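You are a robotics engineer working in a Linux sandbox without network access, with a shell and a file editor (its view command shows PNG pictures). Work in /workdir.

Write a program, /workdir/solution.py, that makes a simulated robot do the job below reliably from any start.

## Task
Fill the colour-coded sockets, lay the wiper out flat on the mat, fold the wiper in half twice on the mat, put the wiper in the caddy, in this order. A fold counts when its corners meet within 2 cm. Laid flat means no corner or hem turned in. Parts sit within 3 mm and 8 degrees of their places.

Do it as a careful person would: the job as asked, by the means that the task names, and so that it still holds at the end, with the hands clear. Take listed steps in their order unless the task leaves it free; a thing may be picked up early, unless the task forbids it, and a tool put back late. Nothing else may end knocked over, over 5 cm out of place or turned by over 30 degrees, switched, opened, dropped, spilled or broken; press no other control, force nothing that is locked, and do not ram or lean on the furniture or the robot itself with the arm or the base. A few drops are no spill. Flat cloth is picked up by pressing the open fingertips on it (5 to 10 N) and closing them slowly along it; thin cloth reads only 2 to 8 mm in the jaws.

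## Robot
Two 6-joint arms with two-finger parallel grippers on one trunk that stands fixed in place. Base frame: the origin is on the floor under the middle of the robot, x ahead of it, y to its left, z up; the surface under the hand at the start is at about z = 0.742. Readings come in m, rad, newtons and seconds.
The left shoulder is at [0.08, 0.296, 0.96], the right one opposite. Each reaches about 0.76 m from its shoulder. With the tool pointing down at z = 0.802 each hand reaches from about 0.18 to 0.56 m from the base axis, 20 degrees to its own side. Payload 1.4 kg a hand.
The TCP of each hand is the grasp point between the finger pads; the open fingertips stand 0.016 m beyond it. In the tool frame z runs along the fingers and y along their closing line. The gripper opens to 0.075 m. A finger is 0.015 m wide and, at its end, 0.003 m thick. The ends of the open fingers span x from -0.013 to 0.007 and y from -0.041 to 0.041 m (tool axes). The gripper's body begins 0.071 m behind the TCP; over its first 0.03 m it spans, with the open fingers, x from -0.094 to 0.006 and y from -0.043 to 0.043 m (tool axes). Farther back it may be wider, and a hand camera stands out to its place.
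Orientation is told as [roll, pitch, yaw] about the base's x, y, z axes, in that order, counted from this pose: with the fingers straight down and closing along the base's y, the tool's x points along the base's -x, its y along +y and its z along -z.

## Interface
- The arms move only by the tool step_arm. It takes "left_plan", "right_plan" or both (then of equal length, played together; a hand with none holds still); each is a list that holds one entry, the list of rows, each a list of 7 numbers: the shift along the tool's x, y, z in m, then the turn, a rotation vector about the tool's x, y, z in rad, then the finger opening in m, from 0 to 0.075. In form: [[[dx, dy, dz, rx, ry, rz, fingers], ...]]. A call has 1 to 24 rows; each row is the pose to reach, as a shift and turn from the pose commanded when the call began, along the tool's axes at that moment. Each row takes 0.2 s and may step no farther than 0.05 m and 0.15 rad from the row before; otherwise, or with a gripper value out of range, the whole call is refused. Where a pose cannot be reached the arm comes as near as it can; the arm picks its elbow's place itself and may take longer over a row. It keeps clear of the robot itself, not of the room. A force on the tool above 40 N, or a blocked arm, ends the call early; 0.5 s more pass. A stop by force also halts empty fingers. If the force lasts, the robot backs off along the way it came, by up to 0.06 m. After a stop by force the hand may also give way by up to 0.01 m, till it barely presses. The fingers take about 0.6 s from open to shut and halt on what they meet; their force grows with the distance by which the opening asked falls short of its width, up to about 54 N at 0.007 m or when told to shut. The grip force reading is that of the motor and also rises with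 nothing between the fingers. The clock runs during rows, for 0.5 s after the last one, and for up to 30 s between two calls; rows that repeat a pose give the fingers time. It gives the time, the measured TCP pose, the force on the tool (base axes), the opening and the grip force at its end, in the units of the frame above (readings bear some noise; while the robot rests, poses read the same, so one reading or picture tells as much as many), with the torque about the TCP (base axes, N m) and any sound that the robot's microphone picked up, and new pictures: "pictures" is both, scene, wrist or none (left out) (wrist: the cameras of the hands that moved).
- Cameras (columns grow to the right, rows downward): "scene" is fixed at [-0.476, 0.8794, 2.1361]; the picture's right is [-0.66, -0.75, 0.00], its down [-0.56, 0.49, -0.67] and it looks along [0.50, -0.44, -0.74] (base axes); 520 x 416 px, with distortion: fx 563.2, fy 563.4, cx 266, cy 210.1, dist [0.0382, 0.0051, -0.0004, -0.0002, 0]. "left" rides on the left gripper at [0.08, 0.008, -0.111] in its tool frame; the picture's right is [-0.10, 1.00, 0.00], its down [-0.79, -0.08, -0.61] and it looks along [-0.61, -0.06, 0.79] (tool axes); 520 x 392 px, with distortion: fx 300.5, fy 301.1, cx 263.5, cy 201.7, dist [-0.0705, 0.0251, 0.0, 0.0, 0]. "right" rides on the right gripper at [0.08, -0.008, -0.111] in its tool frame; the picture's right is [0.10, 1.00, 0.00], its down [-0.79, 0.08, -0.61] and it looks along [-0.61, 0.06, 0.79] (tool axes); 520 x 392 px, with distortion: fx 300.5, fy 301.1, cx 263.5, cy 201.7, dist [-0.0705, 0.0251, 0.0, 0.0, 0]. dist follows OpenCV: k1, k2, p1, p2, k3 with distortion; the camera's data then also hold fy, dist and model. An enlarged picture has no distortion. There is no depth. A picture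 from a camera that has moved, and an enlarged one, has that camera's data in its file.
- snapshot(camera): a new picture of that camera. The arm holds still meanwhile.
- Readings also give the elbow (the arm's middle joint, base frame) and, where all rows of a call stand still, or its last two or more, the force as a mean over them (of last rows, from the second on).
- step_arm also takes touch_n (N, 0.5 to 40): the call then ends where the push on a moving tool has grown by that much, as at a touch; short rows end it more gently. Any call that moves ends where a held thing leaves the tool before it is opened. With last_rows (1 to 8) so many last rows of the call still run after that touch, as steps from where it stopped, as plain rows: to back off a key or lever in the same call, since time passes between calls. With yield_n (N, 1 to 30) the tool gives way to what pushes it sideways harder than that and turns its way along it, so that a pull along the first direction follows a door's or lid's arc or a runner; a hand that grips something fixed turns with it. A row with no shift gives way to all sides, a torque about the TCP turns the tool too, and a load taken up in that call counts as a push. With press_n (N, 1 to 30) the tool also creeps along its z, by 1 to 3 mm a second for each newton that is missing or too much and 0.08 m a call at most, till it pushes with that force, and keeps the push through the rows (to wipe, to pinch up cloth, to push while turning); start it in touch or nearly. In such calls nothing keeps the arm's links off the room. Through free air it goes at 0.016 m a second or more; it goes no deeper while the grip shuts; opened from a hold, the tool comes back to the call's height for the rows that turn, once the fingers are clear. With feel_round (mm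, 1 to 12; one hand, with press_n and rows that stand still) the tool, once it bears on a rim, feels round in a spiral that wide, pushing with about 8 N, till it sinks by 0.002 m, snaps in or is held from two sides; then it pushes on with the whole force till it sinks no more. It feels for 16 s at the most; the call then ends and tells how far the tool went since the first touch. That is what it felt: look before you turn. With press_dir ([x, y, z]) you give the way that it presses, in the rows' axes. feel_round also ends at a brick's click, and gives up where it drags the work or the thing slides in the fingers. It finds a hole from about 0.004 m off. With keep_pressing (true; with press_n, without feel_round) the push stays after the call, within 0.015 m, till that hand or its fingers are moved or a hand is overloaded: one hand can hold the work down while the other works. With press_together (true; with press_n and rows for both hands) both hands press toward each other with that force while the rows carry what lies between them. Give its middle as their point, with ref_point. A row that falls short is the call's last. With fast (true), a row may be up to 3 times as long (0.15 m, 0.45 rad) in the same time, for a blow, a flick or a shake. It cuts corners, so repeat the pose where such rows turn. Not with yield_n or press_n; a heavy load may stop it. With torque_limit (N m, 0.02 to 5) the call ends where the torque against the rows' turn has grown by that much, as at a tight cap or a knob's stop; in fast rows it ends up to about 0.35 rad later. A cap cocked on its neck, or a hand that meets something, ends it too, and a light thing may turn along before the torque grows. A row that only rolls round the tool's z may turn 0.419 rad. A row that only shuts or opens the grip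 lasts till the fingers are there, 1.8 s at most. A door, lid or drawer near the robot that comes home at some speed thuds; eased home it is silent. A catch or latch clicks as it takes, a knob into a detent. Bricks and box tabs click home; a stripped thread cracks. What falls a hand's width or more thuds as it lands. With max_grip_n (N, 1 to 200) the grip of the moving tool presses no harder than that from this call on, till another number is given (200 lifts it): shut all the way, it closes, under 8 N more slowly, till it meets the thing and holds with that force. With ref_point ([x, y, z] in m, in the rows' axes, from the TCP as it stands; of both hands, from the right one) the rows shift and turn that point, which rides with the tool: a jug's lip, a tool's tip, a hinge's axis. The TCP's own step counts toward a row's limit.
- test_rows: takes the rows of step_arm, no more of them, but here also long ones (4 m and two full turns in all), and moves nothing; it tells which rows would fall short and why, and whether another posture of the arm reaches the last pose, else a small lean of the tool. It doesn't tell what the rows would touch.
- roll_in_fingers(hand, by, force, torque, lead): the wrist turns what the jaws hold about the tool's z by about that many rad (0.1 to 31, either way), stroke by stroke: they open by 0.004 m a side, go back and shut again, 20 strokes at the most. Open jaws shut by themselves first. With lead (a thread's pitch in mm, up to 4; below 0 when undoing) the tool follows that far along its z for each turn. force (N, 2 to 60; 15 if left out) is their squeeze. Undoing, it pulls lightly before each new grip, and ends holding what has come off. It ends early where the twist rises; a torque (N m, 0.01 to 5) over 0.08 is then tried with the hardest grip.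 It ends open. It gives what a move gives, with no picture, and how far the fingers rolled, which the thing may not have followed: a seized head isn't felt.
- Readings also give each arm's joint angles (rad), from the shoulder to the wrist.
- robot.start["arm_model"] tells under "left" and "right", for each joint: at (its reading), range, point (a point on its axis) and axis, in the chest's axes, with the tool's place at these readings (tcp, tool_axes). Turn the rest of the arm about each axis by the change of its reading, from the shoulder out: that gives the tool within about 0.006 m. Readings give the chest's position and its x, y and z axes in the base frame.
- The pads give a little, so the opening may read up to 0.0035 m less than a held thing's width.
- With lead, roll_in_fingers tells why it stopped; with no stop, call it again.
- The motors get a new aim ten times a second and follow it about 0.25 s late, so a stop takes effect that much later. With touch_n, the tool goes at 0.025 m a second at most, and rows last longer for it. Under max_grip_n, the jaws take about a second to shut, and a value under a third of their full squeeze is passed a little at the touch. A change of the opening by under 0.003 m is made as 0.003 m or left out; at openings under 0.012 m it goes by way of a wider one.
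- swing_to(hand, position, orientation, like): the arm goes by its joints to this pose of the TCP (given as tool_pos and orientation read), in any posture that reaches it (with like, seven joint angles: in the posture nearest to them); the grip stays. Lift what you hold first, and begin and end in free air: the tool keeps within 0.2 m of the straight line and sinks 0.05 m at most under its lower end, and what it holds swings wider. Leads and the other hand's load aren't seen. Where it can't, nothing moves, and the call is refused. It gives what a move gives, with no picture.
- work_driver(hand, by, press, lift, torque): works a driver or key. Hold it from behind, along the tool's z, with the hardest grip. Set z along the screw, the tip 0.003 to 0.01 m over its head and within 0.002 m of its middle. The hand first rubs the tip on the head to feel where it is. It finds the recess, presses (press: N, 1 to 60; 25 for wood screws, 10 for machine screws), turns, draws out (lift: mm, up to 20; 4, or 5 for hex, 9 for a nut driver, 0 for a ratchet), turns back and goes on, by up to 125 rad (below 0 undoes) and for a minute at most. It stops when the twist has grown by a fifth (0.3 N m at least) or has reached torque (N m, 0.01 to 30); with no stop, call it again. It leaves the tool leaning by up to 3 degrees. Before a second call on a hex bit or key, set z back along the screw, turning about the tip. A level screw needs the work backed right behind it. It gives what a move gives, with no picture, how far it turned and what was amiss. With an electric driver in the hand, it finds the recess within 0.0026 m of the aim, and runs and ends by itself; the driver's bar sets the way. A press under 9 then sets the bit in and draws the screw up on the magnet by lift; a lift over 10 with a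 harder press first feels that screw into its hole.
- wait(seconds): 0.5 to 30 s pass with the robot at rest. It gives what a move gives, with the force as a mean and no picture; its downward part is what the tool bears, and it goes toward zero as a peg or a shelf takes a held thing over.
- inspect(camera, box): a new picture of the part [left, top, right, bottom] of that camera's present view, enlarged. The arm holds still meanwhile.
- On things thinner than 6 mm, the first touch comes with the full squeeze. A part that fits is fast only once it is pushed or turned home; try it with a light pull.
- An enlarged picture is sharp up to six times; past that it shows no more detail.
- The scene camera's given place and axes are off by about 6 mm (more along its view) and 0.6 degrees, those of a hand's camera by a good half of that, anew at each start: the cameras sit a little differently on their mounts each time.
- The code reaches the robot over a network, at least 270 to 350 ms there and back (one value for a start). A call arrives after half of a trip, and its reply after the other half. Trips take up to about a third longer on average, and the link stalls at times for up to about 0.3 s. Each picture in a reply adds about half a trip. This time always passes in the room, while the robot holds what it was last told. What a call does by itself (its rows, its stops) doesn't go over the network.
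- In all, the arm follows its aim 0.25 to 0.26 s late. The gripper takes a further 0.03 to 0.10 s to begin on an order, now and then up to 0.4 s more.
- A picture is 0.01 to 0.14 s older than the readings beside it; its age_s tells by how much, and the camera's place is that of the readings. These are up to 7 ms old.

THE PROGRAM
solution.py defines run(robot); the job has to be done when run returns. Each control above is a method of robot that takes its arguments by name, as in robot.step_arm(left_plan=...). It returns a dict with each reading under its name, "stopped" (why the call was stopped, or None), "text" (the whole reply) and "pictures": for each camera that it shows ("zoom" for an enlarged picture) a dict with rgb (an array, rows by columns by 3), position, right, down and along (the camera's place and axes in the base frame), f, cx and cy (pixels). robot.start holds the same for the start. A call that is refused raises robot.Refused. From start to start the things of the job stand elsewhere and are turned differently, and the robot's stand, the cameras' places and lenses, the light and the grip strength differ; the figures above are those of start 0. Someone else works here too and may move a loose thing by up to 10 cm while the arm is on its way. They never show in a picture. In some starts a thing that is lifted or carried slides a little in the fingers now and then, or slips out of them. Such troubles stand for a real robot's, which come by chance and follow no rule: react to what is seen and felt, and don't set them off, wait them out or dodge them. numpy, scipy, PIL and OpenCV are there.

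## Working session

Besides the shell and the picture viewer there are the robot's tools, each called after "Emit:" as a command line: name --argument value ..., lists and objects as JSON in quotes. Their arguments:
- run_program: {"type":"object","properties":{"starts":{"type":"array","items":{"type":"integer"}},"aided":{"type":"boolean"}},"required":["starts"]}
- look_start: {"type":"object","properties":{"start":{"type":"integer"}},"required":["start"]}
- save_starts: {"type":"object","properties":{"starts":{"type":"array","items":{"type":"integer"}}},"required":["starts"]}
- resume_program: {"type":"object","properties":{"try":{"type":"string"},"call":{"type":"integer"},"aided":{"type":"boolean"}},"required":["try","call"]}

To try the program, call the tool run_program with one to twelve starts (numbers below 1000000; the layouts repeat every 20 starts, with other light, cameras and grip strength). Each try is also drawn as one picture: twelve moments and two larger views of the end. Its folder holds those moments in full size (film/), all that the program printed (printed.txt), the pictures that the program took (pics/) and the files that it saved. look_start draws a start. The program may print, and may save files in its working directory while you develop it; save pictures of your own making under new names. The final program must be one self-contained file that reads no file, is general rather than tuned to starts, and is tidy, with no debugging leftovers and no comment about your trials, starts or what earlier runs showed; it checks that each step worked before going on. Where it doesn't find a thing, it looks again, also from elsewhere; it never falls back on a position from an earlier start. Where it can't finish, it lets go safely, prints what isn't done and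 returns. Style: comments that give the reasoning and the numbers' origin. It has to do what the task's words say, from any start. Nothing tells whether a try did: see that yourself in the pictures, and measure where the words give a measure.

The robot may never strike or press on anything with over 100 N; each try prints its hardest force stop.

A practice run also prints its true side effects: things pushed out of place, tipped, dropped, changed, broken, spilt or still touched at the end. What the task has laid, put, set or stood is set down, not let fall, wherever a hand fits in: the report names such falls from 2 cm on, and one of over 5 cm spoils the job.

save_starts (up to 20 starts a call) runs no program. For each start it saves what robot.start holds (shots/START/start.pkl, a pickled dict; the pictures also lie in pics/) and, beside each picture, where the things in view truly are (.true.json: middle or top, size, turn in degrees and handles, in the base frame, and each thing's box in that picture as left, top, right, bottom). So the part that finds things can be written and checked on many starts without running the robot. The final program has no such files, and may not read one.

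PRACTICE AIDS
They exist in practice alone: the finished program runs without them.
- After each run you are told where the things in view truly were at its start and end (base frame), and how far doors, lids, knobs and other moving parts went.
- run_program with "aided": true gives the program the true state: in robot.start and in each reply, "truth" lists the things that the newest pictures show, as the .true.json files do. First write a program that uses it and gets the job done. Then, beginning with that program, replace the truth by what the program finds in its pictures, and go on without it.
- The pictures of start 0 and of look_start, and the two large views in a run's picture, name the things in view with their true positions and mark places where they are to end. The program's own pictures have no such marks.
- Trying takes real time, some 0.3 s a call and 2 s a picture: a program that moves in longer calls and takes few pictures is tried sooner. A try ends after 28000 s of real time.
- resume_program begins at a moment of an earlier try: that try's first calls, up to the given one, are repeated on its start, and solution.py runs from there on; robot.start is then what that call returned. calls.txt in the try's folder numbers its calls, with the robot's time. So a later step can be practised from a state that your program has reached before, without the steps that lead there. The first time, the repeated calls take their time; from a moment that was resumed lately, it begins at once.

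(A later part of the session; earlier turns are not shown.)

View /workdir/tmp/sheet.png

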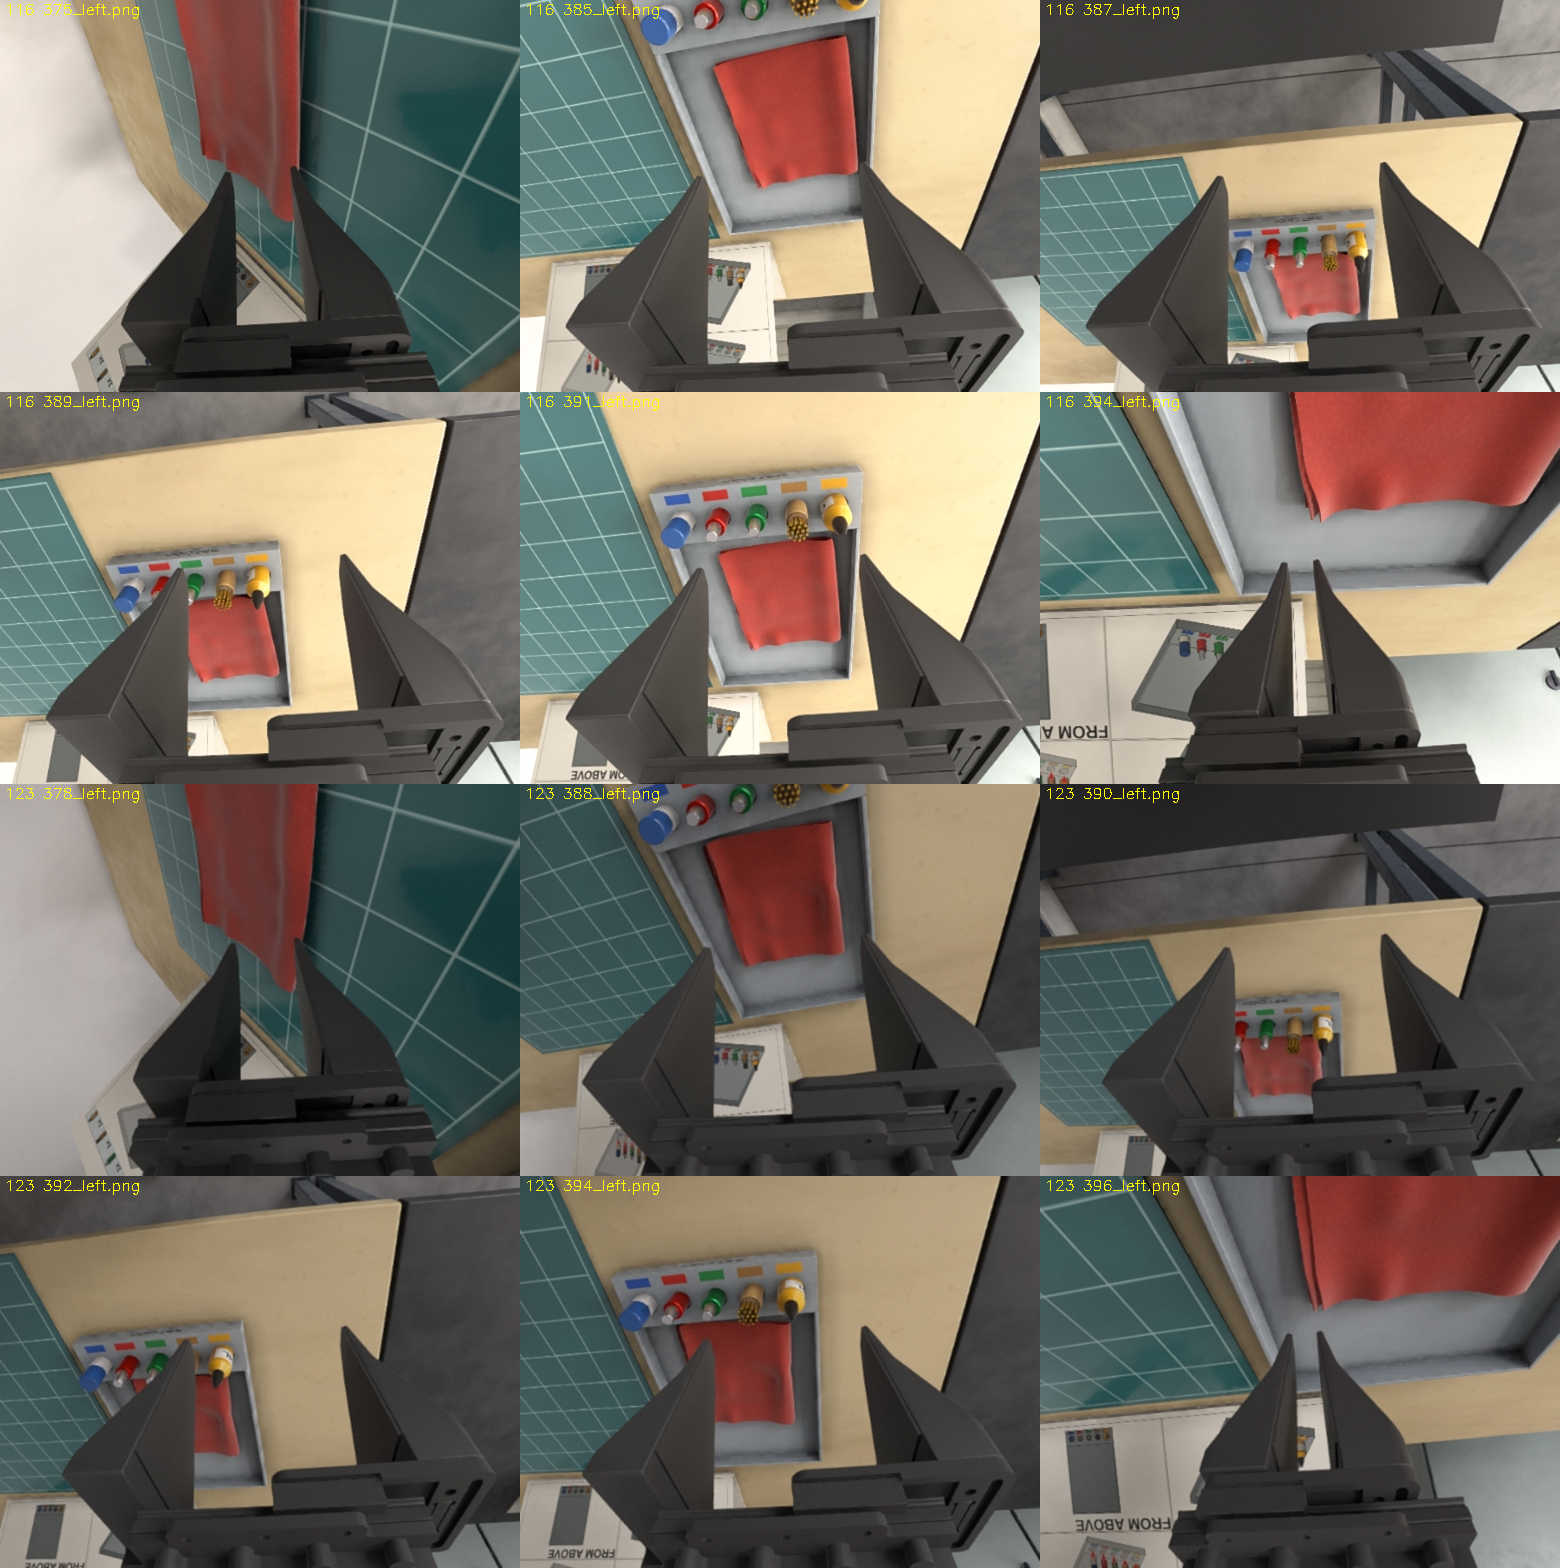

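```bash
cd /workdir && sed -n 700,1130p solution.py
```

```text
            _, spread, vt = np.linalg.svd(rays[members], full_matrices=False)
            if spread[2] / np.sqrt(len(members)) < 0.5 / camera.f:
                planes.append(vt[2])
                runs.append(1 - axis)
                weights.append(min(len(members), 50) / 30)
                straight[members] = True
    if min(runs.count(0), runs.count(1)) < 6:
        return None
    planes, w = np.array(planes), np.zeros(3)
    for scale in (0.05, 0.01):
        w = least_squares(lambda w: (planes @ turn(w).T)[np.arange(len(runs)), runs] * weights, w,
                          loss="cauchy", f_scale=scale).x

    # Then the height at which the lines fall 5 cm apart, and their phase.
    keep = straight & ((rays @ turn(w).T)[:, 2] < -0.3)
    pixels, tangents, rays, fixed = pixels[keep], tangents[keep], rays[keep], fixed[keep]
    each = np.arange(len(rays))

    def slope(w, rays):
        d = rays @ turn(w).T
        return (d[:, :2] / -d[:, 2:])[each, fixed]

    s = slope(w, rays)
    heights = camera.p[2] - MAT_Z + np.arange(-0.025, 0.025, 0.001)
    waves = np.exp(2j * np.pi * heights[:, None] * s / CELL) / (1 + s * s)
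    sums = np.stack([waves[:, fixed == axis].sum(1) for axis in (0, 1)], 1)
    best = np.abs(sums).sum(1).argmax()
    origin = middle + GRID_PHASE
    shift = wrap(origin - np.angle(sums[best]) / (2 * np.pi) * CELL - camera.p[:2], CELL)
    step = np.r_[shift, MAT_Z + heights[best] - camera.p[2], w]

    # Last, all six together, on distances in pixels.
    per_pixel = heights[best] * np.abs(slope(w, camera.ray(pixels + across(tangents))) - s) + 1e-5

    def misfit(step):
        p = camera.p + step[:3]
        return wrap((p[:2] - origin)[fixed] + (p[2] - MAT_Z) * slope(step[3:], rays), CELL) / per_pixel

    for scale in (2.0, 0.5):
        step = least_squares(misfit, step, loss="cauchy", f_scale=scale, x_scale=0.01).x
    good = np.abs(misfit(step)) < 1
    p = camera.p + step[:3]
    lines = np.round(((p[:2] - origin)[fixed] + (p[2] - MAT_Z) * slope(step[3:], rays)) / CELL)
    counts = [np.unique(lines[good & (fixed == axis)], return_counts=True)[1] for axis in (0, 1)]
    if good.mean() < 0.85 or min((c > 25).sum() for c in counts) < 3:
        return None
    return camera.nudged(step)


def mat_evidence(cameras, middle):
    """By how many whole cells the mat's middle is off, judged from where mat and bare table are seen."""
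    points = plane_grid(middle, MAT_HALF + 3 * CELL, 0.005)
    votes = np.zeros(points.shape[:2])
    for camera in cameras:
        rgb = cv2.medianBlur(camera.rgb, 5)
        votes += camera.sample(mat_colour(rgb, 1.3).astype(float) - table_colour(rgb), at(points, MAT_Z))
    shifts = plane_grid((0, 0), 3 * CELL, CELL).reshape(-1, 2)
    scores = [votes[(np.abs(points - middle - shift) < MAT_HALF).all(-1)].sum() for shift in shifts]
    return shifts[np.argmax(scores)]


def find_fingertips(arm, cameras):
    """The directions in which a camera sees its own fingertips, from enlarged pictures over the mat."""
    # The fingers are grey and stay put.  The mat is teal, and its lines and glare are bright and move.
    greys = [(tints(rgb)[0] > -0.12) & (rgb[..., 1] < 150) for rgb in (smooth(c.rgb, 1) for c in cameras)]
    finger = opened(np.mean(greys, axis=0) > 0.7, 2)
    found = []
    for u, v in np.round(arm.camera_at(np.zeros(3), np.eye(3), cameras[0]).pixel(APEXES)).astype(int):
        # The mount is off by up to 8 mm, which is 40 enlarged pixels.
        left, top = max(u - 55, 0), max(v - 50, 0)
        pieces = ndimage.label(finger[top:v + 70, left:u + 55])[0]
        rows, columns = np.nonzero((pieces > 0) & (pieces == np.bincount(pieces[-1], minlength=2)[1:].argmax() + 1))
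        # A tip is about 20 pixels wide, 15 below its end; anything else is a misreading.
        if len(rows) < 200 or rows.min() < 5 or not 12 < (rows == rows.min() + 15).sum() < 30:
            return None
        found.append([left + columns[rows < rows.min() + 5].mean(), top + rows.min() - 0.5])
    return cameras[0].ray(found) @ cameras[0].R


def park(rig, *arms):
    """Takes hands up and out to their own sides, where they hide nothing and are in nobody's way."""
    if min(arm.pose[0][2] for arm in arms) < 0.85:      # the parts reach up to 0.83
        rig.withdraw(arms, 0.86)
    rig.fly({arm: (np.array([0.27, 0.42 * arm.side, 0.93]), tool(0), None) for arm in arms})


def calibrate(rig):
    """Finds the mat and, from pictures of its grid, the errors of both arms and their cameras."""
    park(rig, *rig.arms)
    scene = Camera(rig.robot.snapshot(camera="scene")["pictures"]["scene"])
    points = plane_grid((0.45, 0.0), (0.4, 0.6), 0.01)
    seen = opened(scene.sample(mat_colour(cv2.medianBlur(scene.rgb, 5), 1.3), at(points, MAT_Z)) > 0.5, 2)
    # If the scene camera can't see it, the first views are aimed at the table ahead.
    middle = np.percentile(points[seen], [3, 97], axis=0).mean(0) if seen.sum() > 200 else np.array([0.45, 0.0])

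    # Ahead, to the arm's side, height, yaw toward the other side, tilt and roll: views that turn
    # each wrist joint both ways.  The later ones stand in for views that show too little grid.
    views = [(-0.17, 0.04, 0.94, 0.3, 0.0, 0.0), (-0.03, 0.10, 0.88, 0.7, 0.45, 0.0),
             (-0.08, 0.06, 0.87, 1.45, 0.15, 0.15), (-0.16, -0.02, 0.87, 1.0, -0.1, -0.2),
             (-0.17, 0.12, 0.86, -0.2, 0.15, 0.15), (-0.11, 0.08, 0.87, 0.6, 0.0, 0.0),
             (-0.14, 0.0, 0.92, 0.8, 0.1, 0.0), (-0.2, 0.1, 0.9, 0.3, 0.2, -0.1), (-0.1, 0.14, 0.9, 1.1, 0.2, 0.0)]
    for arm in (rig.right, rig.left):
        cameras, tips = [], []
        between_tips = arm.camera_at(np.zeros(3), np.eye(3)).pixel(APEXES).mean(0)
        for ahead, aside, z, yaw, tilt, roll in views:
            p = at(middle + [ahead, aside * arm.side], z)
            R = tool(-yaw * arm.side, tilt, roll * arm.side)
            for _ in range(8):          # a view that is out of reach is taken from nearer by
                if arm.ease(p, R) < 0.05:
                    p[:2] -= 0.015 * heading(arm.outward(p))
            p[0] = max(p[0], 0.27)      # keeps the camera off the robot's own deck
            if arm.ease(p, R) < 0.02:
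                continue
            rig.fly({arm: (p, R, OPEN)}, hold=1)
            camera = rig.look(arm)
            seen = fit_grid(camera, middle)
            if seen is None:
                continue
            if not cameras:
                # The first view settles which cell is which.  For the first arm it also places the
                # mat, and with that the frame in which everything else is measured.
                if rig.mat is None:
                    middle = middle - (seen.p - camera.p)[:2]
                    seen = seen.placed(at(camera.p, seen.p[2]), seen.R)
                    middle = rig.mat = middle + mat_evidence([seen], middle)
                else:
                    seen = seen.placed(seen.p - at(mat_evidence([seen], middle), 0), seen.R)
            cameras.append(seen)
            arm.learn(seen)
            if len(cameras) >= 3:
                tips.append(rig.look(arm, np.r_[between_tips - [108, 81], between_tips + [108, 81]]))
            if len(cameras) >= 6:
                arm.apex_rays = find_fingertips(arm, tips)
                if arm.apex_rays is not None:
                    break
        if len(cameras) < 4 or np.any(np.abs(mat_evidence(cameras, middle)) > CELL / 2):
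            raise Unfinished(f"the {arm.name} camera can't make out the mat's grid")
        arm.refit()
        park(rig, arm)


# ---------------------------------------------------------------------------------------------
# The parts and the caddy, and how they are found
# ---------------------------------------------------------------------------------------------

class Part:
    """A round part.  Its pose is its foot's middle and the direction from there to its top."""

    def __init__(self, name, colour, rings, paint, crisp):
        self.name, self.colour = name, colour
        self.rings = np.array(rings) / 1000     # (height, radius) from the foot up
        self.paint = paint                      # between rings: 1 the code's colour, 0 another, 2 either
        self.crisp = crisp                      # the rings that show as sharp edges
        self.radius, self.height = self.rings[0, 1], self.rings[-1, 0]
        painted = [self.rings[i:i + 2, 0] for i, kind in enumerate(paint) if kind == 1]
        self.middle = (np.min(painted) + np.max(painted)) / 2
        self.foot = self.axis = None
        self.seated = False
        self.mishaps = 0

    def circles(self, camera, foot, axis, angles):
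        """Points on all rings, at angles counted from the side that faces the camera."""
        side = unit(np.cross(axis, camera.p - foot))
        spokes = np.cos(angles)[..., None] * np.cross(side, axis) + np.sin(angles)[..., None] * side
        return foot + self.rings[:, :1, None] * axis + self.rings[:, 1:, None] * spokes

    def wire(self, camera, foot, axis):
        """Its outline and the near halves of its rings, as fit_edges takes them."""
        away = np.linalg.norm(np.cross(axis, camera.p - foot))
        rim = np.arccos(np.minimum(self.rings[:, 1:] / away, 0.9))       # where the view grazes each ring
        arcs = [self.circles(camera, foot, axis, rim * np.linspace(-0.9, 0.9, 17) + d)[self.crisp] for d in (0, 0.01)]
        sides = self.circles(camera, foot, axis, rim * [-1, 1])
        edges = [[points.reshape(-1, 3) for points in arcs]]
        for i, length in enumerate(np.diff(self.rings[:, 0])):
            shares = np.linspace(0, 1, int(length / 0.002) + 2)[1:-1, None, None]
            edges.append([(sides[i] + (shares + d) * (sides[i + 1] - sides[i])).reshape(-1, 3) for d in (0, 0.01)])
        return tuple(np.concatenate(points) for points in zip(*edges))

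    def surface(self):
        """Points about 1 cm apart on the part where it now is."""
        heights = np.linspace(0, self.height, 9)
        radii = np.interp(heights, *self.rings.T)
        side = unit(np.cross(self.axis, [0.3, 0.5, 0.8]))
        spokes = turn(np.linspace(0, 2 * np.pi, 10, endpoint=False)[:, None] * self.axis) @ side
        spokes = np.r_[spokes, np.zeros((1, 3))]
        return (self.foot + heights[:, None, None] * self.axis + radii[:, None, None] * spokes).reshape(-1, 3)

    def sunk(self):
        """What shows of it when it stands in its socket."""
        other = copy.copy(self)
        other.rings = np.maximum(self.rings, [STRIP_Z - TRAY_Z, 0])
        return other

    def overlap(self, camera, foot, axis):
        """How well (0 to 1) a pose explains where a picture shows this part's colour.

        Also gives the share of the part that is in view, and the shift (pixels) that would help.
        """
        if not hasattr(camera, "colours"):
            camera.colours = colour_masks(camera.rgb)
        rings = camera.pixel(self.circles(camera, foot, axis, np.linspace(0, 2 * np.pi, 12, endpoint=False)))
        margin = 0.3 * np.ptp(rings[0], axis=0).max()
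        low = np.clip(rings.min((0, 1)) - margin, 0, camera.clear.shape[::-1]).astype(int)
        high = np.clip(rings.max((0, 1)) + margin, 0, camera.clear.shape[::-1]).astype(int)
        if not camera.inside(rings).any():
            return 0.0, 0.0, np.zeros(2)
        drawn = np.zeros((high - low)[::-1], np.uint8)
        for i in range(len(self.paint))[::1 if (camera.p - foot) @ axis > self.middle else -1]:    # far ones first
            hull = cv2.convexHull(np.round((rings[i:i + 2].reshape(-1, 2) - low) * 16).astype(np.int32))
            cv2.fillConvexPoly(drawn, hull, self.paint[i], shift=4)
        window = np.s_[low[1]:high[1], low[0]:high[0]]
        counts = camera.clear[window] & (drawn != 2)
        expected, seen = counts & (drawn == 1), counts & camera.colours[self.colour][window]
        pieces = ndimage.label(seen)[0]
        touching = np.unique(pieces[seen & (drawn > 0)])
        if len(touching):       # a patch that stands apart is another thing, such as the socket's label
            seen = np.isin(pieces, touching)
        in_view = sample(camera.clear, rings).mean() ** 2
        if not expected.any() or not seen.any():
            return 0.0, in_view, np.zeros(2)
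        # The best shift lays the most of the colour where it belongs.
        half = np.array(drawn.shape) // 3
        pattern = np.float32([0, 1, 0.4])[drawn]
        fits = cv2.matchTemplate(np.pad(seen, np.c_[half, half]).astype(np.float32), pattern, cv2.TM_CCORR)
        shift = (np.argwhere(fits > 0.98 * fits.max()).mean(0) - half)[::-1]
        return (expected & seen).sum() / (expected | seen).sum(), in_view, shift

    def pose_at(self, xy, floor, direction=None):
        """Standing at xy, or lying with its coloured middle there and its top toward a direction."""
        if direction is None:
            return at(xy, floor), UP
        axis = at(heading(direction), 0)
        return at(xy, floor + self.radius) - self.middle * axis, axis

    def centred(self, camera, foot, axis, limit):
        """Slides a pose level, by `limit` at most, onto the colour in a picture: (match, in view, foot)."""
        middle = start = foot + self.middle * axis
        for rounds in range(3):
            match, in_view, shift = self.overlap(camera, middle - self.middle * axis, axis)
            if match < 0.05 or rounds == 2:
                return match, in_view, middle - self.middle * axis
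            step = at(camera.on_plane(camera.pixel(middle) + shift, start[2]) - start[:2], 0)
            middle = start + step * min(1, limit / (np.linalg.norm(step) + 1e-9))

    def refined(self, camera, foot, axis, limit=0.006):
        """A nearly known pose on a level floor, fitted to one picture: (score, foot, axis)."""
        foot = self.centred(camera, foot, axis, limit)[2]
        middle = self.middle * axis

        def pose(x):
            turned = turn([0, 0, x[2]])
            return foot + [x[0], x[1], 0] + middle - turned @ middle, turned @ axis

        x, share = fit_edges(camera, lambda x: self.wire(camera, *pose(x)), [0, 0, 0], [0.003, 0.003, 0.2],
                             [0.004, 0.002, 0.001])
        return (self.overlap(camera, *pose(x))[0] + share) / 2, *pose(x)

    def stands_out(self, camera, foot, axis):
        """How much its bare sections differ from its paint and from the floor: little, if the pose is end for end."""
        rings = self.circles(camera, foot, axis, np.linspace(-0.6, 0.6, 5))
        points, painted = np.linspace(rings[:-1], rings[1:], 7, axis=1)[:, 1:-1], np.equal(self.paint, 1)
        beside = (self.radius + 0.008) * unit(np.cross(axis, camera.p - foot))
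        own, *floors = (camera.sample(shades(camera), points[~painted] + k * beside) for k in (0, -1, 1))
        paint = np.median(camera.sample(shades(camera), points[painted]), (0, 1, 2))
        return np.min([dist(own, other) for other in (paint, *floors)], 0).mean()

    def locate(self, cameras, floor_at):
        """The pose, standing or lying, that agrees best with all the pictures; two Nones if none does.

        From one place a standing part can look like a lying one; from two it can't.
        """
        matches = []
        for camera in cameras:
            self.overlap(camera, camera.p + camera.R[:, 2], UP)
            mask = opened(camera.colours[self.colour] & camera.clear, 1)
            _, _, stats, middles = cv2.connectedComponentsWithStats(mask.astype(np.uint8))
            for area, pixel in zip(stats[1:, cv2.CC_STAT_AREA], middles[1:]):
                distance = dist(at(camera.on_plane(pixel, TABLE_Z), TABLE_Z), camera.p)
                # The colour shows over 1.5 to 30 square cm, whichever way a part faces.
                if distance > 0.6 or not 1.5e-4 < area * (distance / camera.f) ** 2 < 30e-4:
                    continue
                for floor in {floor_at(camera.on_plane(pixel, TABLE_Z + z)) for z in (0.01, 0.025, 0.04)}:
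                    for direction in (None, *np.arange(0, 2 * np.pi, np.pi / 8)):
                        xy = camera.on_plane(pixel, floor + (self.middle if direction is None else self.radius))
                        foot, axis = self.pose_at(xy, floor, direction)
                        match, in_view, foot = self.centred(camera, foot, axis, 0.02)
                        borne = any(floor_at(foot + share * self.height * axis) == floor for share in (0.35, 0.6))
                        if match > 0.35 and in_view > 0.5 and borne:
                            # Views agree to 5 mm.  A pose that few of them show starts with a doubt.
                            votes = [self.centred(other, foot, axis, 0.005)[:2] for other in cameras] + [(0.3, 0.4)]
                            votes, weights = np.transpose(votes)
                            matches.append((votes @ weights / weights.sum() + 0.1 * axis[2], camera, foot, axis))
        # The colour alone doesn't tell top from foot; the edges of the whole shape do.
        fits = []
        for agreement, camera, foot, axis in sorted(matches, key=lambda match: -match[0])[:6]:
            score, foot, axis = self.refined(camera, foot, axis)
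            fits.append((agreement + score, foot, axis))
        score, foot, axis = max(fits, key=lambda fit: fit[0], default=(0, None, None))
        return (foot, axis) if score > 0.95 else (None, None)       # true matches reach 1.2 to 1.8


def kit():
    """The five parts, measured in close pictures (mm)."""
    gauge = [(0, 9.9), (44, 9.9), (45, 5.5), (65, 5.5)], (1, 1, 0), [0, 1, 3]
    return [Part("wax stick", "blue", [(0, 11.4), (34.7, 11.4), (61, 11.4)], (0, 1), [0, 1, 2]),
            Part("red gauge", "red", *gauge), Part("green gauge", "green", *gauge),
            Part("tip brush", "brown", [(0, 11), (48.5, 11), (49.5, 8), (71, 9.7)], (1, 1, 2), [0, 1]),
            Part("oil dropper", "yellow", [(0, 13.5), (24, 13.5), (44, 13.5), (52, 13.5), (63, 6.5), (84, 2.7)],
                 (1, 2, 1, 1, 0), [0, 4])]


STRIP_Z = TABLE_Z + 0.024       # the top of the socket strip and of the tray's rim
TRAY_Z = TABLE_Z + 0.004        # the floor of the tray and of the sockets
PITCH = 0.04
LABEL_HALF = np.array([0.005, 0.013])
LABEL_AHEAD = -0.024            # from its socket, along the caddy
CADDY_BOX = np.array([[-0.033, -0.108], [0.297, 0.108]])    # from the middle socket: along, across
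TRAY_BOX = np.array([[0.031, -0.1], [0.289, 0.1]])


def find_labels(camera):
    """The colour labels in a picture, as (colour, place, direction of the long side)."""
    points = plane_grid(camera.on_plane(camera.pixel(camera.p + camera.R[:, 2]), STRIP_Z), 0.3, 0.001)
    pixels = camera.pixel(at(points, STRIP_Z)).astype(np.float32)
    a, b = tints(cv2.remap(camera.rgb, pixels, None, cv2.INTER_LINEAR))
    seen = cv2.remap(camera.clear.astype(np.uint8), pixels, None, cv2.INTER_NEAREST) > 0
    pieces = ndimage.label(opened((np.hypot(a, b) > 0.2) & seen, 1))[0]
    labels = []
    for number, window in enumerate(ndimage.find_objects(pieces), 1):
        piece = pieces[window] == number
        if 170 < piece.sum() < 400:         # 26 by 10 mm, give or take the blur
            spots = points[window][piece]
            spread, axes = np.linalg.eigh(np.cov(spots.T))
            if np.all(np.abs(np.sqrt(3 * spread) - LABEL_HALF) < 0.0017) and piece.sum() > 1e7 * np.sqrt(spread.prod()):
                u, v = np.median(a[window][piece]), np.median(b[window][piece])
                colour = "blue" if v < -0.15 else "green" if u < 0 else "red" if u > v else \
                    "yellow" if v > 0.58 else "brown"
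                labels.append((colour, spots.mean(0), axes[:, 1]))
    return labels


class Caddy:
    """The caddy's pose, given by its middle socket and the direction from there into the tray."""

    def __init__(self):
        self.origin, self.yaw = None, 0.0
        self.slots = None       # for each colour, how many pitches its socket lies to the left of the middle

    def place(self, local, pose=None):
        x, y, yaw = (*self.origin, self.yaw) if pose is None else pose
        local = np.asarray(local, float)
        return [x, y] + local[..., :1] * heading(yaw) + local[..., 1:] * across(heading(yaw))

    def local(self, xy):
        return (np.asarray(xy)[..., :2] - self.origin) @ np.c_[heading(self.yaw), across(heading(self.yaw))]

    def socket(self, part):
        return self.place([0, self.slots[part.colour] * PITCH])

    def within(self, box, xy, margin=0.0):
        local = self.local(xy)
        return ((local > box[0] - margin) & (local < box[1] + margin)).all(-1)

    def read_code(self, cameras):
        """Finds the row of five labels, and which colour is where; says whether it could."""
        labels = [label for camera in cameras for label in find_labels(camera)]
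        for _, middle, along in labels:
            along = along * np.sign(along[1])       # the caddy's front faces the robot
            row = {}
            for colour, place, _ in labels:
                slot = round((place - middle) @ along / PITCH)
                if abs(slot) <= 2 and dist(place, middle + slot * PITCH * along) < 0.008:
                    row[colour] = slot
            if sorted(row.values()) == [-2, -1, 0, 1, 2]:
                self.slots = row
                return any([self.sight(camera) for camera in cameras])
        return False

    def sight(self, camera):
        """Takes the pose from a picture that shows two labels or more; says whether it did."""
        labels = find_labels(camera)
        poses = []
        for colour, place, along in labels:
            for other, there, _ in labels:
                gap = (self.slots[other] - self.slots[colour]) * PITCH
                if gap > 0 and abs(dist(place, there) - gap) < 0.004 and abs(unit(there - place) @ along) > 0.97:
                    yaw = angle_of(there - place) - np.pi / 2
                    poses.append((gap, *self.place([-LABEL_AHEAD, -self.slots[colour] * PITCH], (*place, yaw)), yaw))
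        if not poses:
            return False
        *origin, self.yaw = max(poses)[1:]
        self.origin = np.array(origin)
        return True

    def wire(self, pose):
        """The outlines of the labels, as fit_edges takes them."""
        corners = LABEL_HALF * [[-1, -1], [-1, 1], [1, 1], [1, -1], [-1, -1]]
        ring = np.concatenate([np.linspace(a, b, count)[1:-1]
                               for a, b, count in zip(corners, corners[1:], (12, 7, 12, 7))])
        onward = ring + 0.001 * (np.abs(ring) < LABEL_HALF - 1e-6)
        middles = np.array([[[LABEL_AHEAD, slot * PITCH]] for slot in self.slots.values()])
        return tuple(at(self.place((middles + points).reshape(-1, 2), pose), STRIP_Z) for points in (ring, onward))


# ---------------------------------------------------------------------------------------------
# Step 1: the parts go into their sockets, by the left hand
# ---------------------------------------------------------------------------------------------

GRIP_HEIGHT = 0.029     # fingertips above a part's foot: 9 mm are left over the strip when it is home
GRIP_AHEAD = 0.004      # the pads' middle lies this far ahead of the fingertips' line
ABOVE_PARTS = 0.85      # fingertips at this height clear the tallest part, even in its socket


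class Kitting:
    def __init__(self, rig):
        self.rig, self.arm = rig, rig.left
        self.parts, self.caddy = kit(), Caddy()
        self.held = None        # the part in the fingers,
        self.in_hand = None     # and its foot and axis in their frame
        self.glimpses = []      # pictures from places where a part was not as expected
        self.chance = np.random.default_rng(0)

    def floor_at(self, xy):
        if self.caddy.within(CADDY_BOX, xy):
            return TRAY_Z if self.caddy.within(TRAY_BOX, xy) else STRIP_Z
        return MAT_Z if (np.abs(xy[:2] - self.rig.mat) < MAT_HALF).all() else TABLE_Z

    def things(self, but=None):
        """Points on the parts, to keep clear of."""
        return np.reshape([part.surface() for part in self.parts if part is not but and part.foot is not None], (-1, 3))
```

```bash
cd /workdir && sed -n 1130,1520p solution.py
```

```text
    def survey(self):
        """Finds the caddy and all the parts; if some are missing, it looks from more places."""
        arm, caddy = self.arm, self.caddy
        cameras, self.glimpses = self.glimpses, []
        rounds = [[(0.2, 0.3, 0.95, 0), (0.31, 0.37, 0.95, 0), (0.39, 0.3, 0.94, 0)],
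                  [(0.3, 0.15, 0.95, -0.9), (0.22, 0.2, 0.94, -1.5), (0.24, 0.46, 0.94, 1.1), (0.37, 0.45, 0.94, 0.6)],
                  [(0.42, 0.1, 0.93, -0.4), (0.3, -0.03, 0.94, -0.9), (0.22, 0.4, 0.9, -1.2), (0.46, 0.36, 0.9, 0)]]
        for views in rounds:
            for x, y, z, yaw in views:
                p = np.array([x, y, z])
                self.rig.fly({arm: (p, tool(yaw, arm.least_tilt([p], yaw)), OPEN)}, hold=1)
                cameras.append(self.rig.look(arm))
            if not (any([caddy.sight(camera) for camera in cameras]) if caddy.slots else caddy.read_code(cameras)):
                continue
            for part in self.parts:
                part.seated = self.in_socket(part, cameras)
                home = at(caddy.socket(part), TRAY_Z), UP
                part.foot, part.axis = home if part.seated else part.locate(cameras, self.floor_at)
            # A part that seems to lie may only be seen badly, so that calls for the second round too.
            if all(part.foot is not None and (part.axis[2] > 0.7 or len(cameras) > 5) for part in self.parts):
                return
        if caddy.slots is None:
            raise Unfinished("the caddy's sockets are nowhere to be seen")

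    def in_socket(self, part, cameras):
        """Whether pictures show a part standing sunk in its socket."""
        foot, votes = at(self.caddy.socket(part), TRAY_Z), []
        for camera in cameras:
            # Standing on the strip instead, it would show 2 cm higher and longer.
            match, in_view, _ = part.sunk().overlap(camera, foot, UP)
            votes.append(in_view * np.array([1, match, part.overlap(camera, at(foot, STRIP_Z), UP)[0]]))
        seen, home, proud = np.sum(votes, axis=0)
        # Seated parts give 0.45 to 0.85, one that lies across its socket up to 0.5.  What was felt decides between.
        return home > 0.35 * seen - 0.01 if part.seated else home > max(0.55 * seen, 0.3, proud - 0.08 * seen)

    def close_up(self, point, half=110):
        """An enlarged picture round a point."""
        half = np.array([half, 0.75 * half])
        middle = np.clip(self.arm.camera_at(*self.arm.pose).pixel(point), half, self.arm.lens.clear.shape[::-1] - half)
        return self.rig.look(self.arm, np.r_[middle - half, middle + half])

    def hover(self, part, tips, opening, yaws):
        """Goes above a part, turned for an easy grip with a free view, and finds it anew from there."""
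        arm, others, options = self.arm, self.things(part), []
        above = at(tips, ABOVE_PARTS)
        # Close to the deck the wrist has room only if the hand leans away from it.
        for lean in (0, 0.28) if tips[0] < DECK[0] + 0.1 else (0,):
            for yaw in yaws:
                tilt = arm.least_tilt([tips, above], yaw)
                R = turn([0, lean, 0]) @ tool(yaw, tilt)
                eye = arm.camera_at(above, R).p
                past_deck = np.interp(DECK[1], [TABLE_Z, eye[2]], [tips[0] - part.radius, eye[0]]) - DECK[0]
                room = min([hand_room(tips + up * UP, R, opening, others) for up in (0, 0.02, 0.04)] + [0.012])
                # A hemmed-in part is taken only when waiting for its neighbours to go hasn't helped.
                if tilt < 0.46 and (room > 0.002 or part.mishaps > 4):
                    # Chance decides between equals, so a second try is not the same as the first.
                    options.append((200 * room + 20 * min(past_deck, 0) - 2 * (tilt + lean) - 0.1 * abs(yaw - 0.3)
                                    - 2 * lean * abs(np.sin(yaw)) + 0.3 * self.chance.random() * part.mishaps, yaw, R))
        for _, yaw, R in sorted(options, key=lambda option: -option[0]):
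            if self.rig.allows(arm, [(above, R), (tips - [0.006, 0, 0], R)]):
                self.rig.fly({arm: (above, R, opening)}, hold=1)
                self.find_again(part)
                return yaw, R
        part.mishaps = max(part.mishaps, 4)
        raise Unfinished(f"the {part.name} is out of reach")

    def find_again(self, part):
        camera = self.close_up(part.foot + part.middle * part.axis)
        fits = [part.refined(camera, part.foot, part.axis, 0.015)]
        if part.axis[2] < 0.7:      # from afar, a lying part can be seen end for end
            fits.append(part.refined(camera, part.foot + 2 * part.middle * part.axis, -part.axis, 0.015))
        score, foot, axis = max(fits, key=lambda fit: fit[0] + part.stands_out(camera, *fit[1:]))
        if score < 0.45:
            self.glimpses = [self.rig.look(self.arm)]
            raise Unfinished(f"the {part.name} is no longer where it was")
        part.foot, part.axis = foot, axis

    def take(self, part, tips, R):
        """Goes straight down round a part and grips it.  The arm's lag, read part way, is made up for."""
        arm = self.arm
        lag = np.zeros(2)
        for height in (0.045, 0.02, -0.001):
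            self.rig.fly({arm: (tips + at(lag, height), R, None)}, pace=0.015)
            lag += 0.7 * (tips - arm.pose[0])[:2]
        self.rig.grip({arm: 0.0})
        if not -0.005 < arm.width - 2 * part.radius < 0.002:        # the pads give by up to 3.5 mm
            raise Unfinished(f"the fingers didn't close on the {part.name}")
        p, R = arm.pose
        # The fingers have pushed it to the middle between them and squared it to their pads.
        self.held, self.in_hand = part, (R.T @ (part.foot - p) * [1, 0, 1], unit(R.T @ part.axis * [1, 0, 1]))

    def holding(self, foot, yaw):
        """The hand's pose that holds the part upright with its foot at a place."""
        in_hand, axis = self.in_hand
        R = tool(yaw, np.arctan2(-axis[0], -axis[2]))
        return foot - R @ in_hand, R, 0.0

    def held_pose(self):
        p, R = self.arm.pose
        return p + R @ self.in_hand[0], R @ self.in_hand[1]

    def check_hold(self, stopped):
        part = self.held
        if self.arm.width < part.radius:
            self.held = None
            raise Unfinished(f"the {part.name} slipped from the fingers")
        if stopped:
            raise Unfinished(f"a move with the {part.name} was cut short: {stopped}")

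    def carry(self, goal):
        """Takes the hand to a pose, with the held part no higher than the things on the way call for."""
        part, start, others = self.held, self.arm.pose, self.things(self.held)
        count = int(max(dist(start[0][:2], goal[0][:2]) / 0.012, np.linalg.norm(rotvec(start[1].T @ goal[1])) / 0.1))
        poses = [between(start, goal, share) for share in np.linspace(0, 1, count + 2)]
        for p, R in poses:
            ends = p + (self.in_hand[0] + [[0], [0.5 * part.height], [part.height]] * self.in_hand[1]) @ R.T
            lowest = ends[:, 2].min() - part.radius * np.hypot(*(R @ self.in_hand[1])[:2])
            floor = STRIP_Z if self.caddy.within(CADDY_BOX, ends, 0.035).any() else MAT_Z
            below = dist(others[:, None, :2], ends[:, :2]).min(1) < part.radius + 0.012
            p[2] += others[below, 2].max(initial=floor) + 0.012 - lowest
            while hand_room(p, R, 2 * part.radius, others) < 0.007:
                p[2] += 0.005
        heights = ndimage.maximum_filter1d([p[2] for p, _ in poses], 3)
        way = [start] + [(at(p, z), R) for (p, R), z in zip(poses, heights)] + [goal]
        self.check_hold(self.rig.follow({self.arm: [(*pose, 0.0) for pose in glide(way, 0.018)]}))

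    def set_down(self, goal):
        """Carries the held part to where the hand at this pose rests it on its floor, and lets go."""
        arm, part = self.arm, self.held
        p, R = goal[:2]
        self.carry((p + 0.012 * UP, R))
        self.check_hold(self.rig.move({arm: (p - 0.003 * UP, R, 0.0)}, pace=0.006))
        foot, axis = self.held_pose()
        part.foot, part.axis = foot, UP if axis[2] > 0.7 else unit(at(axis, 0))
        self.let_go(0.016)

    def let_go(self, spare):
        arm = self.arm
        self.rig.grip({arm: 2 * self.held.radius + spare})
        self.held = None
        self.rise()

    def rise(self):
        """Up until the fingers are clear of everything."""
        if self.arm.pose[0][2] < ABOVE_PARTS - 0.005:
            self.rig.withdraw([self.arm], ABOVE_PARTS, pace=0.02)

    def sight_socket(self):
        """Measures the caddy from close by, and returns the picture."""
        caddy = self.caddy
        camera = self.close_up(at(caddy.socket(self.held), STRIP_Z + 0.005), 130)

        def labels():
            return fit_edges(camera, caddy.wire, [*caddy.origin, caddy.yaw], [0.004, 0.004, 0.02],
                             [0.004, 0.002, 0.001])

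        caddy.sight(camera)
        x, share = labels()
        if share < 0.5 and caddy.sight(self.rig.look(self.arm)):
            x, share = labels()
        if share < 0.5:
            raise Unfinished("the caddy is no longer where it was")
        caddy.origin, caddy.yaw = x[:2], x[2]
        return camera

    def sight_hold(self, camera, slid):
        """Measures how the part now sits in the fingers, given how far it is known to have slid up."""
        part, (p, R), (foot, axis) = self.held, self.arm.pose, self.held_pose()

        def pose(x):    # slid along itself, swung about the closing line, and shifted across the pads
            swung = turn(R[:, 1] * x[1]) @ axis
            return foot + 0.036 * (axis - swung) + x[0] * swung + x[2] * R[:, 1] + x[3] * np.cross(R[:, 1], axis), swung

        def fit(slide, swing, spread):
            return fit_edges(camera, lambda x: part.wire(camera, *pose(x)), [slide, swing, 0, 0], spread,
                             [0.003, 0.0015, 0.001])

        # One picture hardly tells a slide from a shift, so the part is taken to sit as before while that fits.
        y, share = fit(slid, 0, [0.0002, 0.01, 0.0007, 0.002])
        if share < 0.65:
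            guesses = [(slide, swing) for slide in (0, -0.005, -0.01) for swing in (0, 0.15, -0.15)] + [(-0.015, 0)]
            fits = [fit(*guess, [0.003, 0.05, 0.0007, 0.001]) for guess in guesses]
            other, better = max(fits, key=lambda result: result[1])
            if better > share + 0.12:
                y, share = other, better
        if share < 0.4:
            raise Unfinished(f"the {part.name} has shifted too far in the fingers")
        foot, axis = pose(y)
        self.in_hand = R.T @ (foot - p), R.T @ axis

    def insert(self, part):
        """Puts the held part into its socket, which has only 0.8 mm to spare on each side."""
        arm, caddy = self.arm, self.caddy
        # Turned by 0.9 rad toward the empty side, the fingers pass in front of the neighbour.
        options = []
        for yaw in caddy.yaw + np.arange(-1.5, 1.6, 0.15):
            p, R, _ = self.holding(at(caddy.socket(part), TRAY_Z), yaw)
            room = min(hand_room(p, R, 2 * part.radius + 0.006, self.things(part)), 0.007)
            options.append((room + 0.1 * min(arm.ease(at(p, ABOVE_PARTS), R), 0.05) - 1e-4 * abs(yaw - 0.3), yaw))
        yaw = max(options)[1]

        def go(offset, *heights):
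            """Takes the foot through heights over the rim; returns how far it then is from the socket's mouth."""
            poses = [self.holding(at(caddy.socket(part) + offset, STRIP_Z + height), yaw) for height in heights]
            self.check_hold(self.rig.follow({arm: poses}))
            return self.held_pose()[0] - at(caddy.socket(part), STRIP_Z)

        slid = 0.0
        for attempt in range(8):
            # Over the dark hole the foot's edge wouldn't show, so it is measured over the tray's edge.
            self.carry(self.holding(at(caddy.socket(part) + 0.028 * heading(caddy.yaw), STRIP_Z + 0.016), yaw)[:2])
            self.sight_hold(self.sight_socket(), slid)
            # If measuring twice hasn't helped, the aim goes round the measured place.
            aim = 0.0012 * heading(2.4 * attempt) * (attempt > 1)
            go(0.014 * heading(caddy.yaw), 0.016)
            lag = aim - go(aim, 0.016, 0.016, 0.011, 0.006)[:2]
            self.sight_socket()
            # Friction leaves the hand a millimetre or two off, but alike each time it comes down alike.
            descent = 0.012, 0.012, 0.008, 0.004
            for _ in range(4):
                miss = aim - go(aim + lag, *descent, 0.001)[:2]
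                if dist(miss, 0) < 0.0005:
                    break
                lag += 0.8 * miss
            else:
                go(aim + lag, *descent)
            # Pressed on the rim with 6 N, the soft arm still reads 3 to 5 mm deep; in the hole, 10 or more.
            depth = -go(aim + lag, -0.002, -0.005, -0.009, -0.013)[2]
            if depth > 0.008 and -go(aim + lag, -0.018, -0.023)[2] > 0.016:
                part.foot, part.axis, part.seated = at(caddy.socket(part), TRAY_Z), UP, True
                self.let_go(0.006)
                part.seated = self.in_socket(part, [self.rig.look(arm)])
                return
            slid = depth - 0.004 if abs(depth - 0.004) > 0.002 else 0.0
            go(aim + lag, 0.0, 0.008, 0.016)
        raise Unfinished(f"the {part.name} won't go into its socket")

    def pick(self, part):
        """Takes a standing part from above."""
        height = part.foot[2] + GRIP_HEIGHT
        yaw, R = self.hover(part, at(part.foot, height), 2 * part.radius + 0.02, np.arange(-1.8, 1.9, 0.2))
        self.take(part, at(part.foot[:2] - GRIP_AHEAD * heading(yaw), height), R)

    def free_spot(self):
        """A place on the mat, in easy reach and away from the parts."""
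        near = max(self.rig.mat[0] - 0.16, DECK[0] + 0.16)      # a hand that leans back has to clear the deck
        spots = [np.array([near + x, self.rig.mat[1] + y]) for y in (0.11, 0.04) for x in (0, 0.06)]
        return max(spots, key=lambda spot: dist(self.things(self.held)[:, :2], spot).min(initial=0.1))

    def stand_up(self, part):
        """Stands a fallen part on its foot.  That takes room, so it is first laid out on the mat."""
        arm, opening = self.arm, 2 * part.radius + 0.016

        def tips(height):
            return part.foot + 0.031 * part.axis + (height - part.radius) * UP

        def nearest(yaw):
            return yaw + wrap(angle_of(part.axis) - yaw, np.pi)

        along = wrap(angle_of(part.axis) + np.array([0, np.pi]))
        yaw, R = self.hover(part, tips(0.004), opening, along)
        self.take(part, tips(0.004), turn((nearest(yaw) - yaw) * UP) @ R)
        # Facing across its arm, the hand can lean far forward and far back.
        spot, (_, R) = self.free_spot(), arm.pose
        sideways = arm.outward(spot) + np.pi / 2
        facing = sideways if part.axis[:2] @ heading(yaw) < 0 else sideways - np.pi
        self.carry((at(arm.pose[0], arm.pose[0][2] + 0.012), R))
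        halfway = turn(wrap(arm.outward(spot) - yaw) * UP) @ R
        self.carry((at(spot, MAT_Z + 0.02), halfway))
        self.set_down((at(spot, MAT_Z + 0.004), turn(wrap(facing - yaw) * UP) @ R))

        # Gripped with the fingers leaning 45 degrees toward its foot, it is upright when they lean as far back.
        self.rig.fly({arm: (at(spot, ABOVE_PARTS), tool(arm.outward(spot)), opening)})
        self.rig.fly({arm: (at(spot, ABOVE_PARTS), tool(sideways), opening)}, hold=1)
        part.foot[2] = MAT_Z + part.radius
        self.find_again(part)
        yaw = nearest(sideways)
        if part.axis[:2] @ heading(yaw) > 0:
            raise Unfinished(f"the {part.name} lies the other way round")
        self.rig.fly({arm: (tips(0.06), tool(yaw, 0.78), opening)})
        self.take(part, tips(0.008), tool(yaw, 0.78))
        upright = self.holding(at(spot, MAT_Z), yaw)
        for goal in ((tips(0.055), arm.pose[1], 0.0), (upright[0] + 0.02 * UP, *upright[1:])):
            self.check_hold(self.rig.move({arm: goal}, pace=0.015))
        self.set_down(upright)
        part.foot[2] = MAT_Z
        self.rig.fly({arm: (at(spot, ABOVE_PARTS), tool(yaw), None)})

    def fill(self, part):
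        if part.foot is None:
            raise Unfinished(f"the {part.name} is nowhere to be seen")
        if part.axis[2] < 0.7:
            self.stand_up(part)
        self.pick(part)
        self.insert(part)
        if not part.seated:
            raise Unfinished(f"the {part.name} doesn't show in its socket")

    def recover(self):
        """After a mishap: stands or lays what is still held on the mat, and gets the hand clear."""
        arm = self.arm
        if self.held and arm.width > self.held.radius:
            p, R = arm.pose
            foot, axis = self.held_pose()
            lowest = foot[2] - self.held.radius * np.hypot(*axis[:2])
            self.set_down((at(self.free_spot(), MAT_Z + p[2] - lowest), R))
        self.held = None
        if arm.width > 0.003:
            self.rig.grip({arm: min(arm.width + 0.007, OPEN)})
        self.rise()
        self.rig.robot.wait(seconds=2)      # a fallen part has to come to rest

    def run(self):
        """Fills the sockets that are still empty."""
        shaken, part = False, None
        for _ in range(30):
            try:
                if shaken:
                    self.recover()
                if shaken or part is None:
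                    self.survey()
                shaken, left = False, [part for part in self.parts if not part.seated]
                if not left:
                    return
                # Along the row, so that each part has a neighbour on one side only; a troublesome one waits.
                part = min(left, key=lambda part: (part.mishaps // 5, self.caddy.slots[part.colour]))
                if part.mishaps >= 10:
                    break
                self.fill(part)
            except Unfinished as mishap:
                print(f"trying again: {mishap}")
                shaken = True
                if part:
                    part.mishaps += 1
        raise Unfinished("not in their sockets: " + ", ".join(part.name for part in self.parts if not part.seated))


# ---------------------------------------------------------------------------------------------
# The wiper, as the cameras show it
# ---------------------------------------------------------------------------------------------

WIPER = np.array([0.338, 0.278])        # its sides, measured in pictures
HEM_Z = MAT_Z + 0.002
PACKET_Z = MAT_Z + 0.005


def red_on_plane(cameras, points):
    """Which of the points the cameras see, and which of those as red."""
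    seen = red = 0
    for camera in cameras:
        pixels = camera.pixel(points)
        # Glancing views blur the hem, so they count for less.
        weight = (sample(camera.clear, pixels) > 0.99) * (camera.p[2] - MAT_Z) / dist(points, camera.p) ** 3
        seen, red = seen + weight, red + weight * sample(colour_masks(camera.rgb)["red"], pixels)
    return seen > 0, red > 0.5 * seen


def corner_seen(camera, near, outward):
    """Where a picture shows a corner of the wiper that was within 4 cm of `near`."""
    grid = plane_grid(near, 0.05, 0.001)
    points = grid[opened(red_on_plane([camera], at(grid, HEM_Z))[1], 1)]
    if len(points) < 30:
        raise Unfinished("the wiper's end has been drawn away")
    return points[np.argsort(points @ outward)[-10:]].mean(0) + 0.002 * outward


def edge_seen(camera, near, outward):
    """Where a picture from straight above shows an edge of the packet that was within 2 cm of `near`."""
    steps = plane_grid([0, 0], [0.025, 0.01], 0.0005)
    seen, red = red_on_plane([camera], at(near + steps @ [outward, across(outward)], PACKET_Z))
    if not 0.1 < red.mean() < 0.9 or seen.mean() < 0.95:
        raise Unfinished("the wiper's edge doesn't show")
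    return near + 0.05 * (red.mean() - 0.5) * outward


def top_hem_seen(camera, near, inward, reach):
    """Where a picture from straight above shows the packet's top hem: at the innermost step from shade to red."""
    steps = plane_grid([reach / 2 - 0.007, 0], [reach / 2 + 0.007, 0.003], 0.0005)
    colours = camera.sample(camera.rgb, at(near + steps @ [inward, across(inward)], MAT_Z + 0.014)).mean(1)
    rise = np.log((colours[4:, 0] + 8) / (colours[:-4, 0] + 8)) * (tints(colours[4:])[0] > 0.25)
    # Within 2 mm, a wrinkle brightens the cloth by 0.08 at most, and a hem by 0.2 or more.
    peaks = (rise > 0.15) & (rise == ndimage.maximum_filter1d(rise, 7))
    return near + max(steps[2:-2, 0, 0][peaks], default=0.0) * inward


class Outline:
    """The wiper seen from above, and the four-sided figure that fits it best."""

    def __init__(self, cameras, near, z=HEM_Z):
        grid = plane_grid(near, 0.4, 0.002)
```

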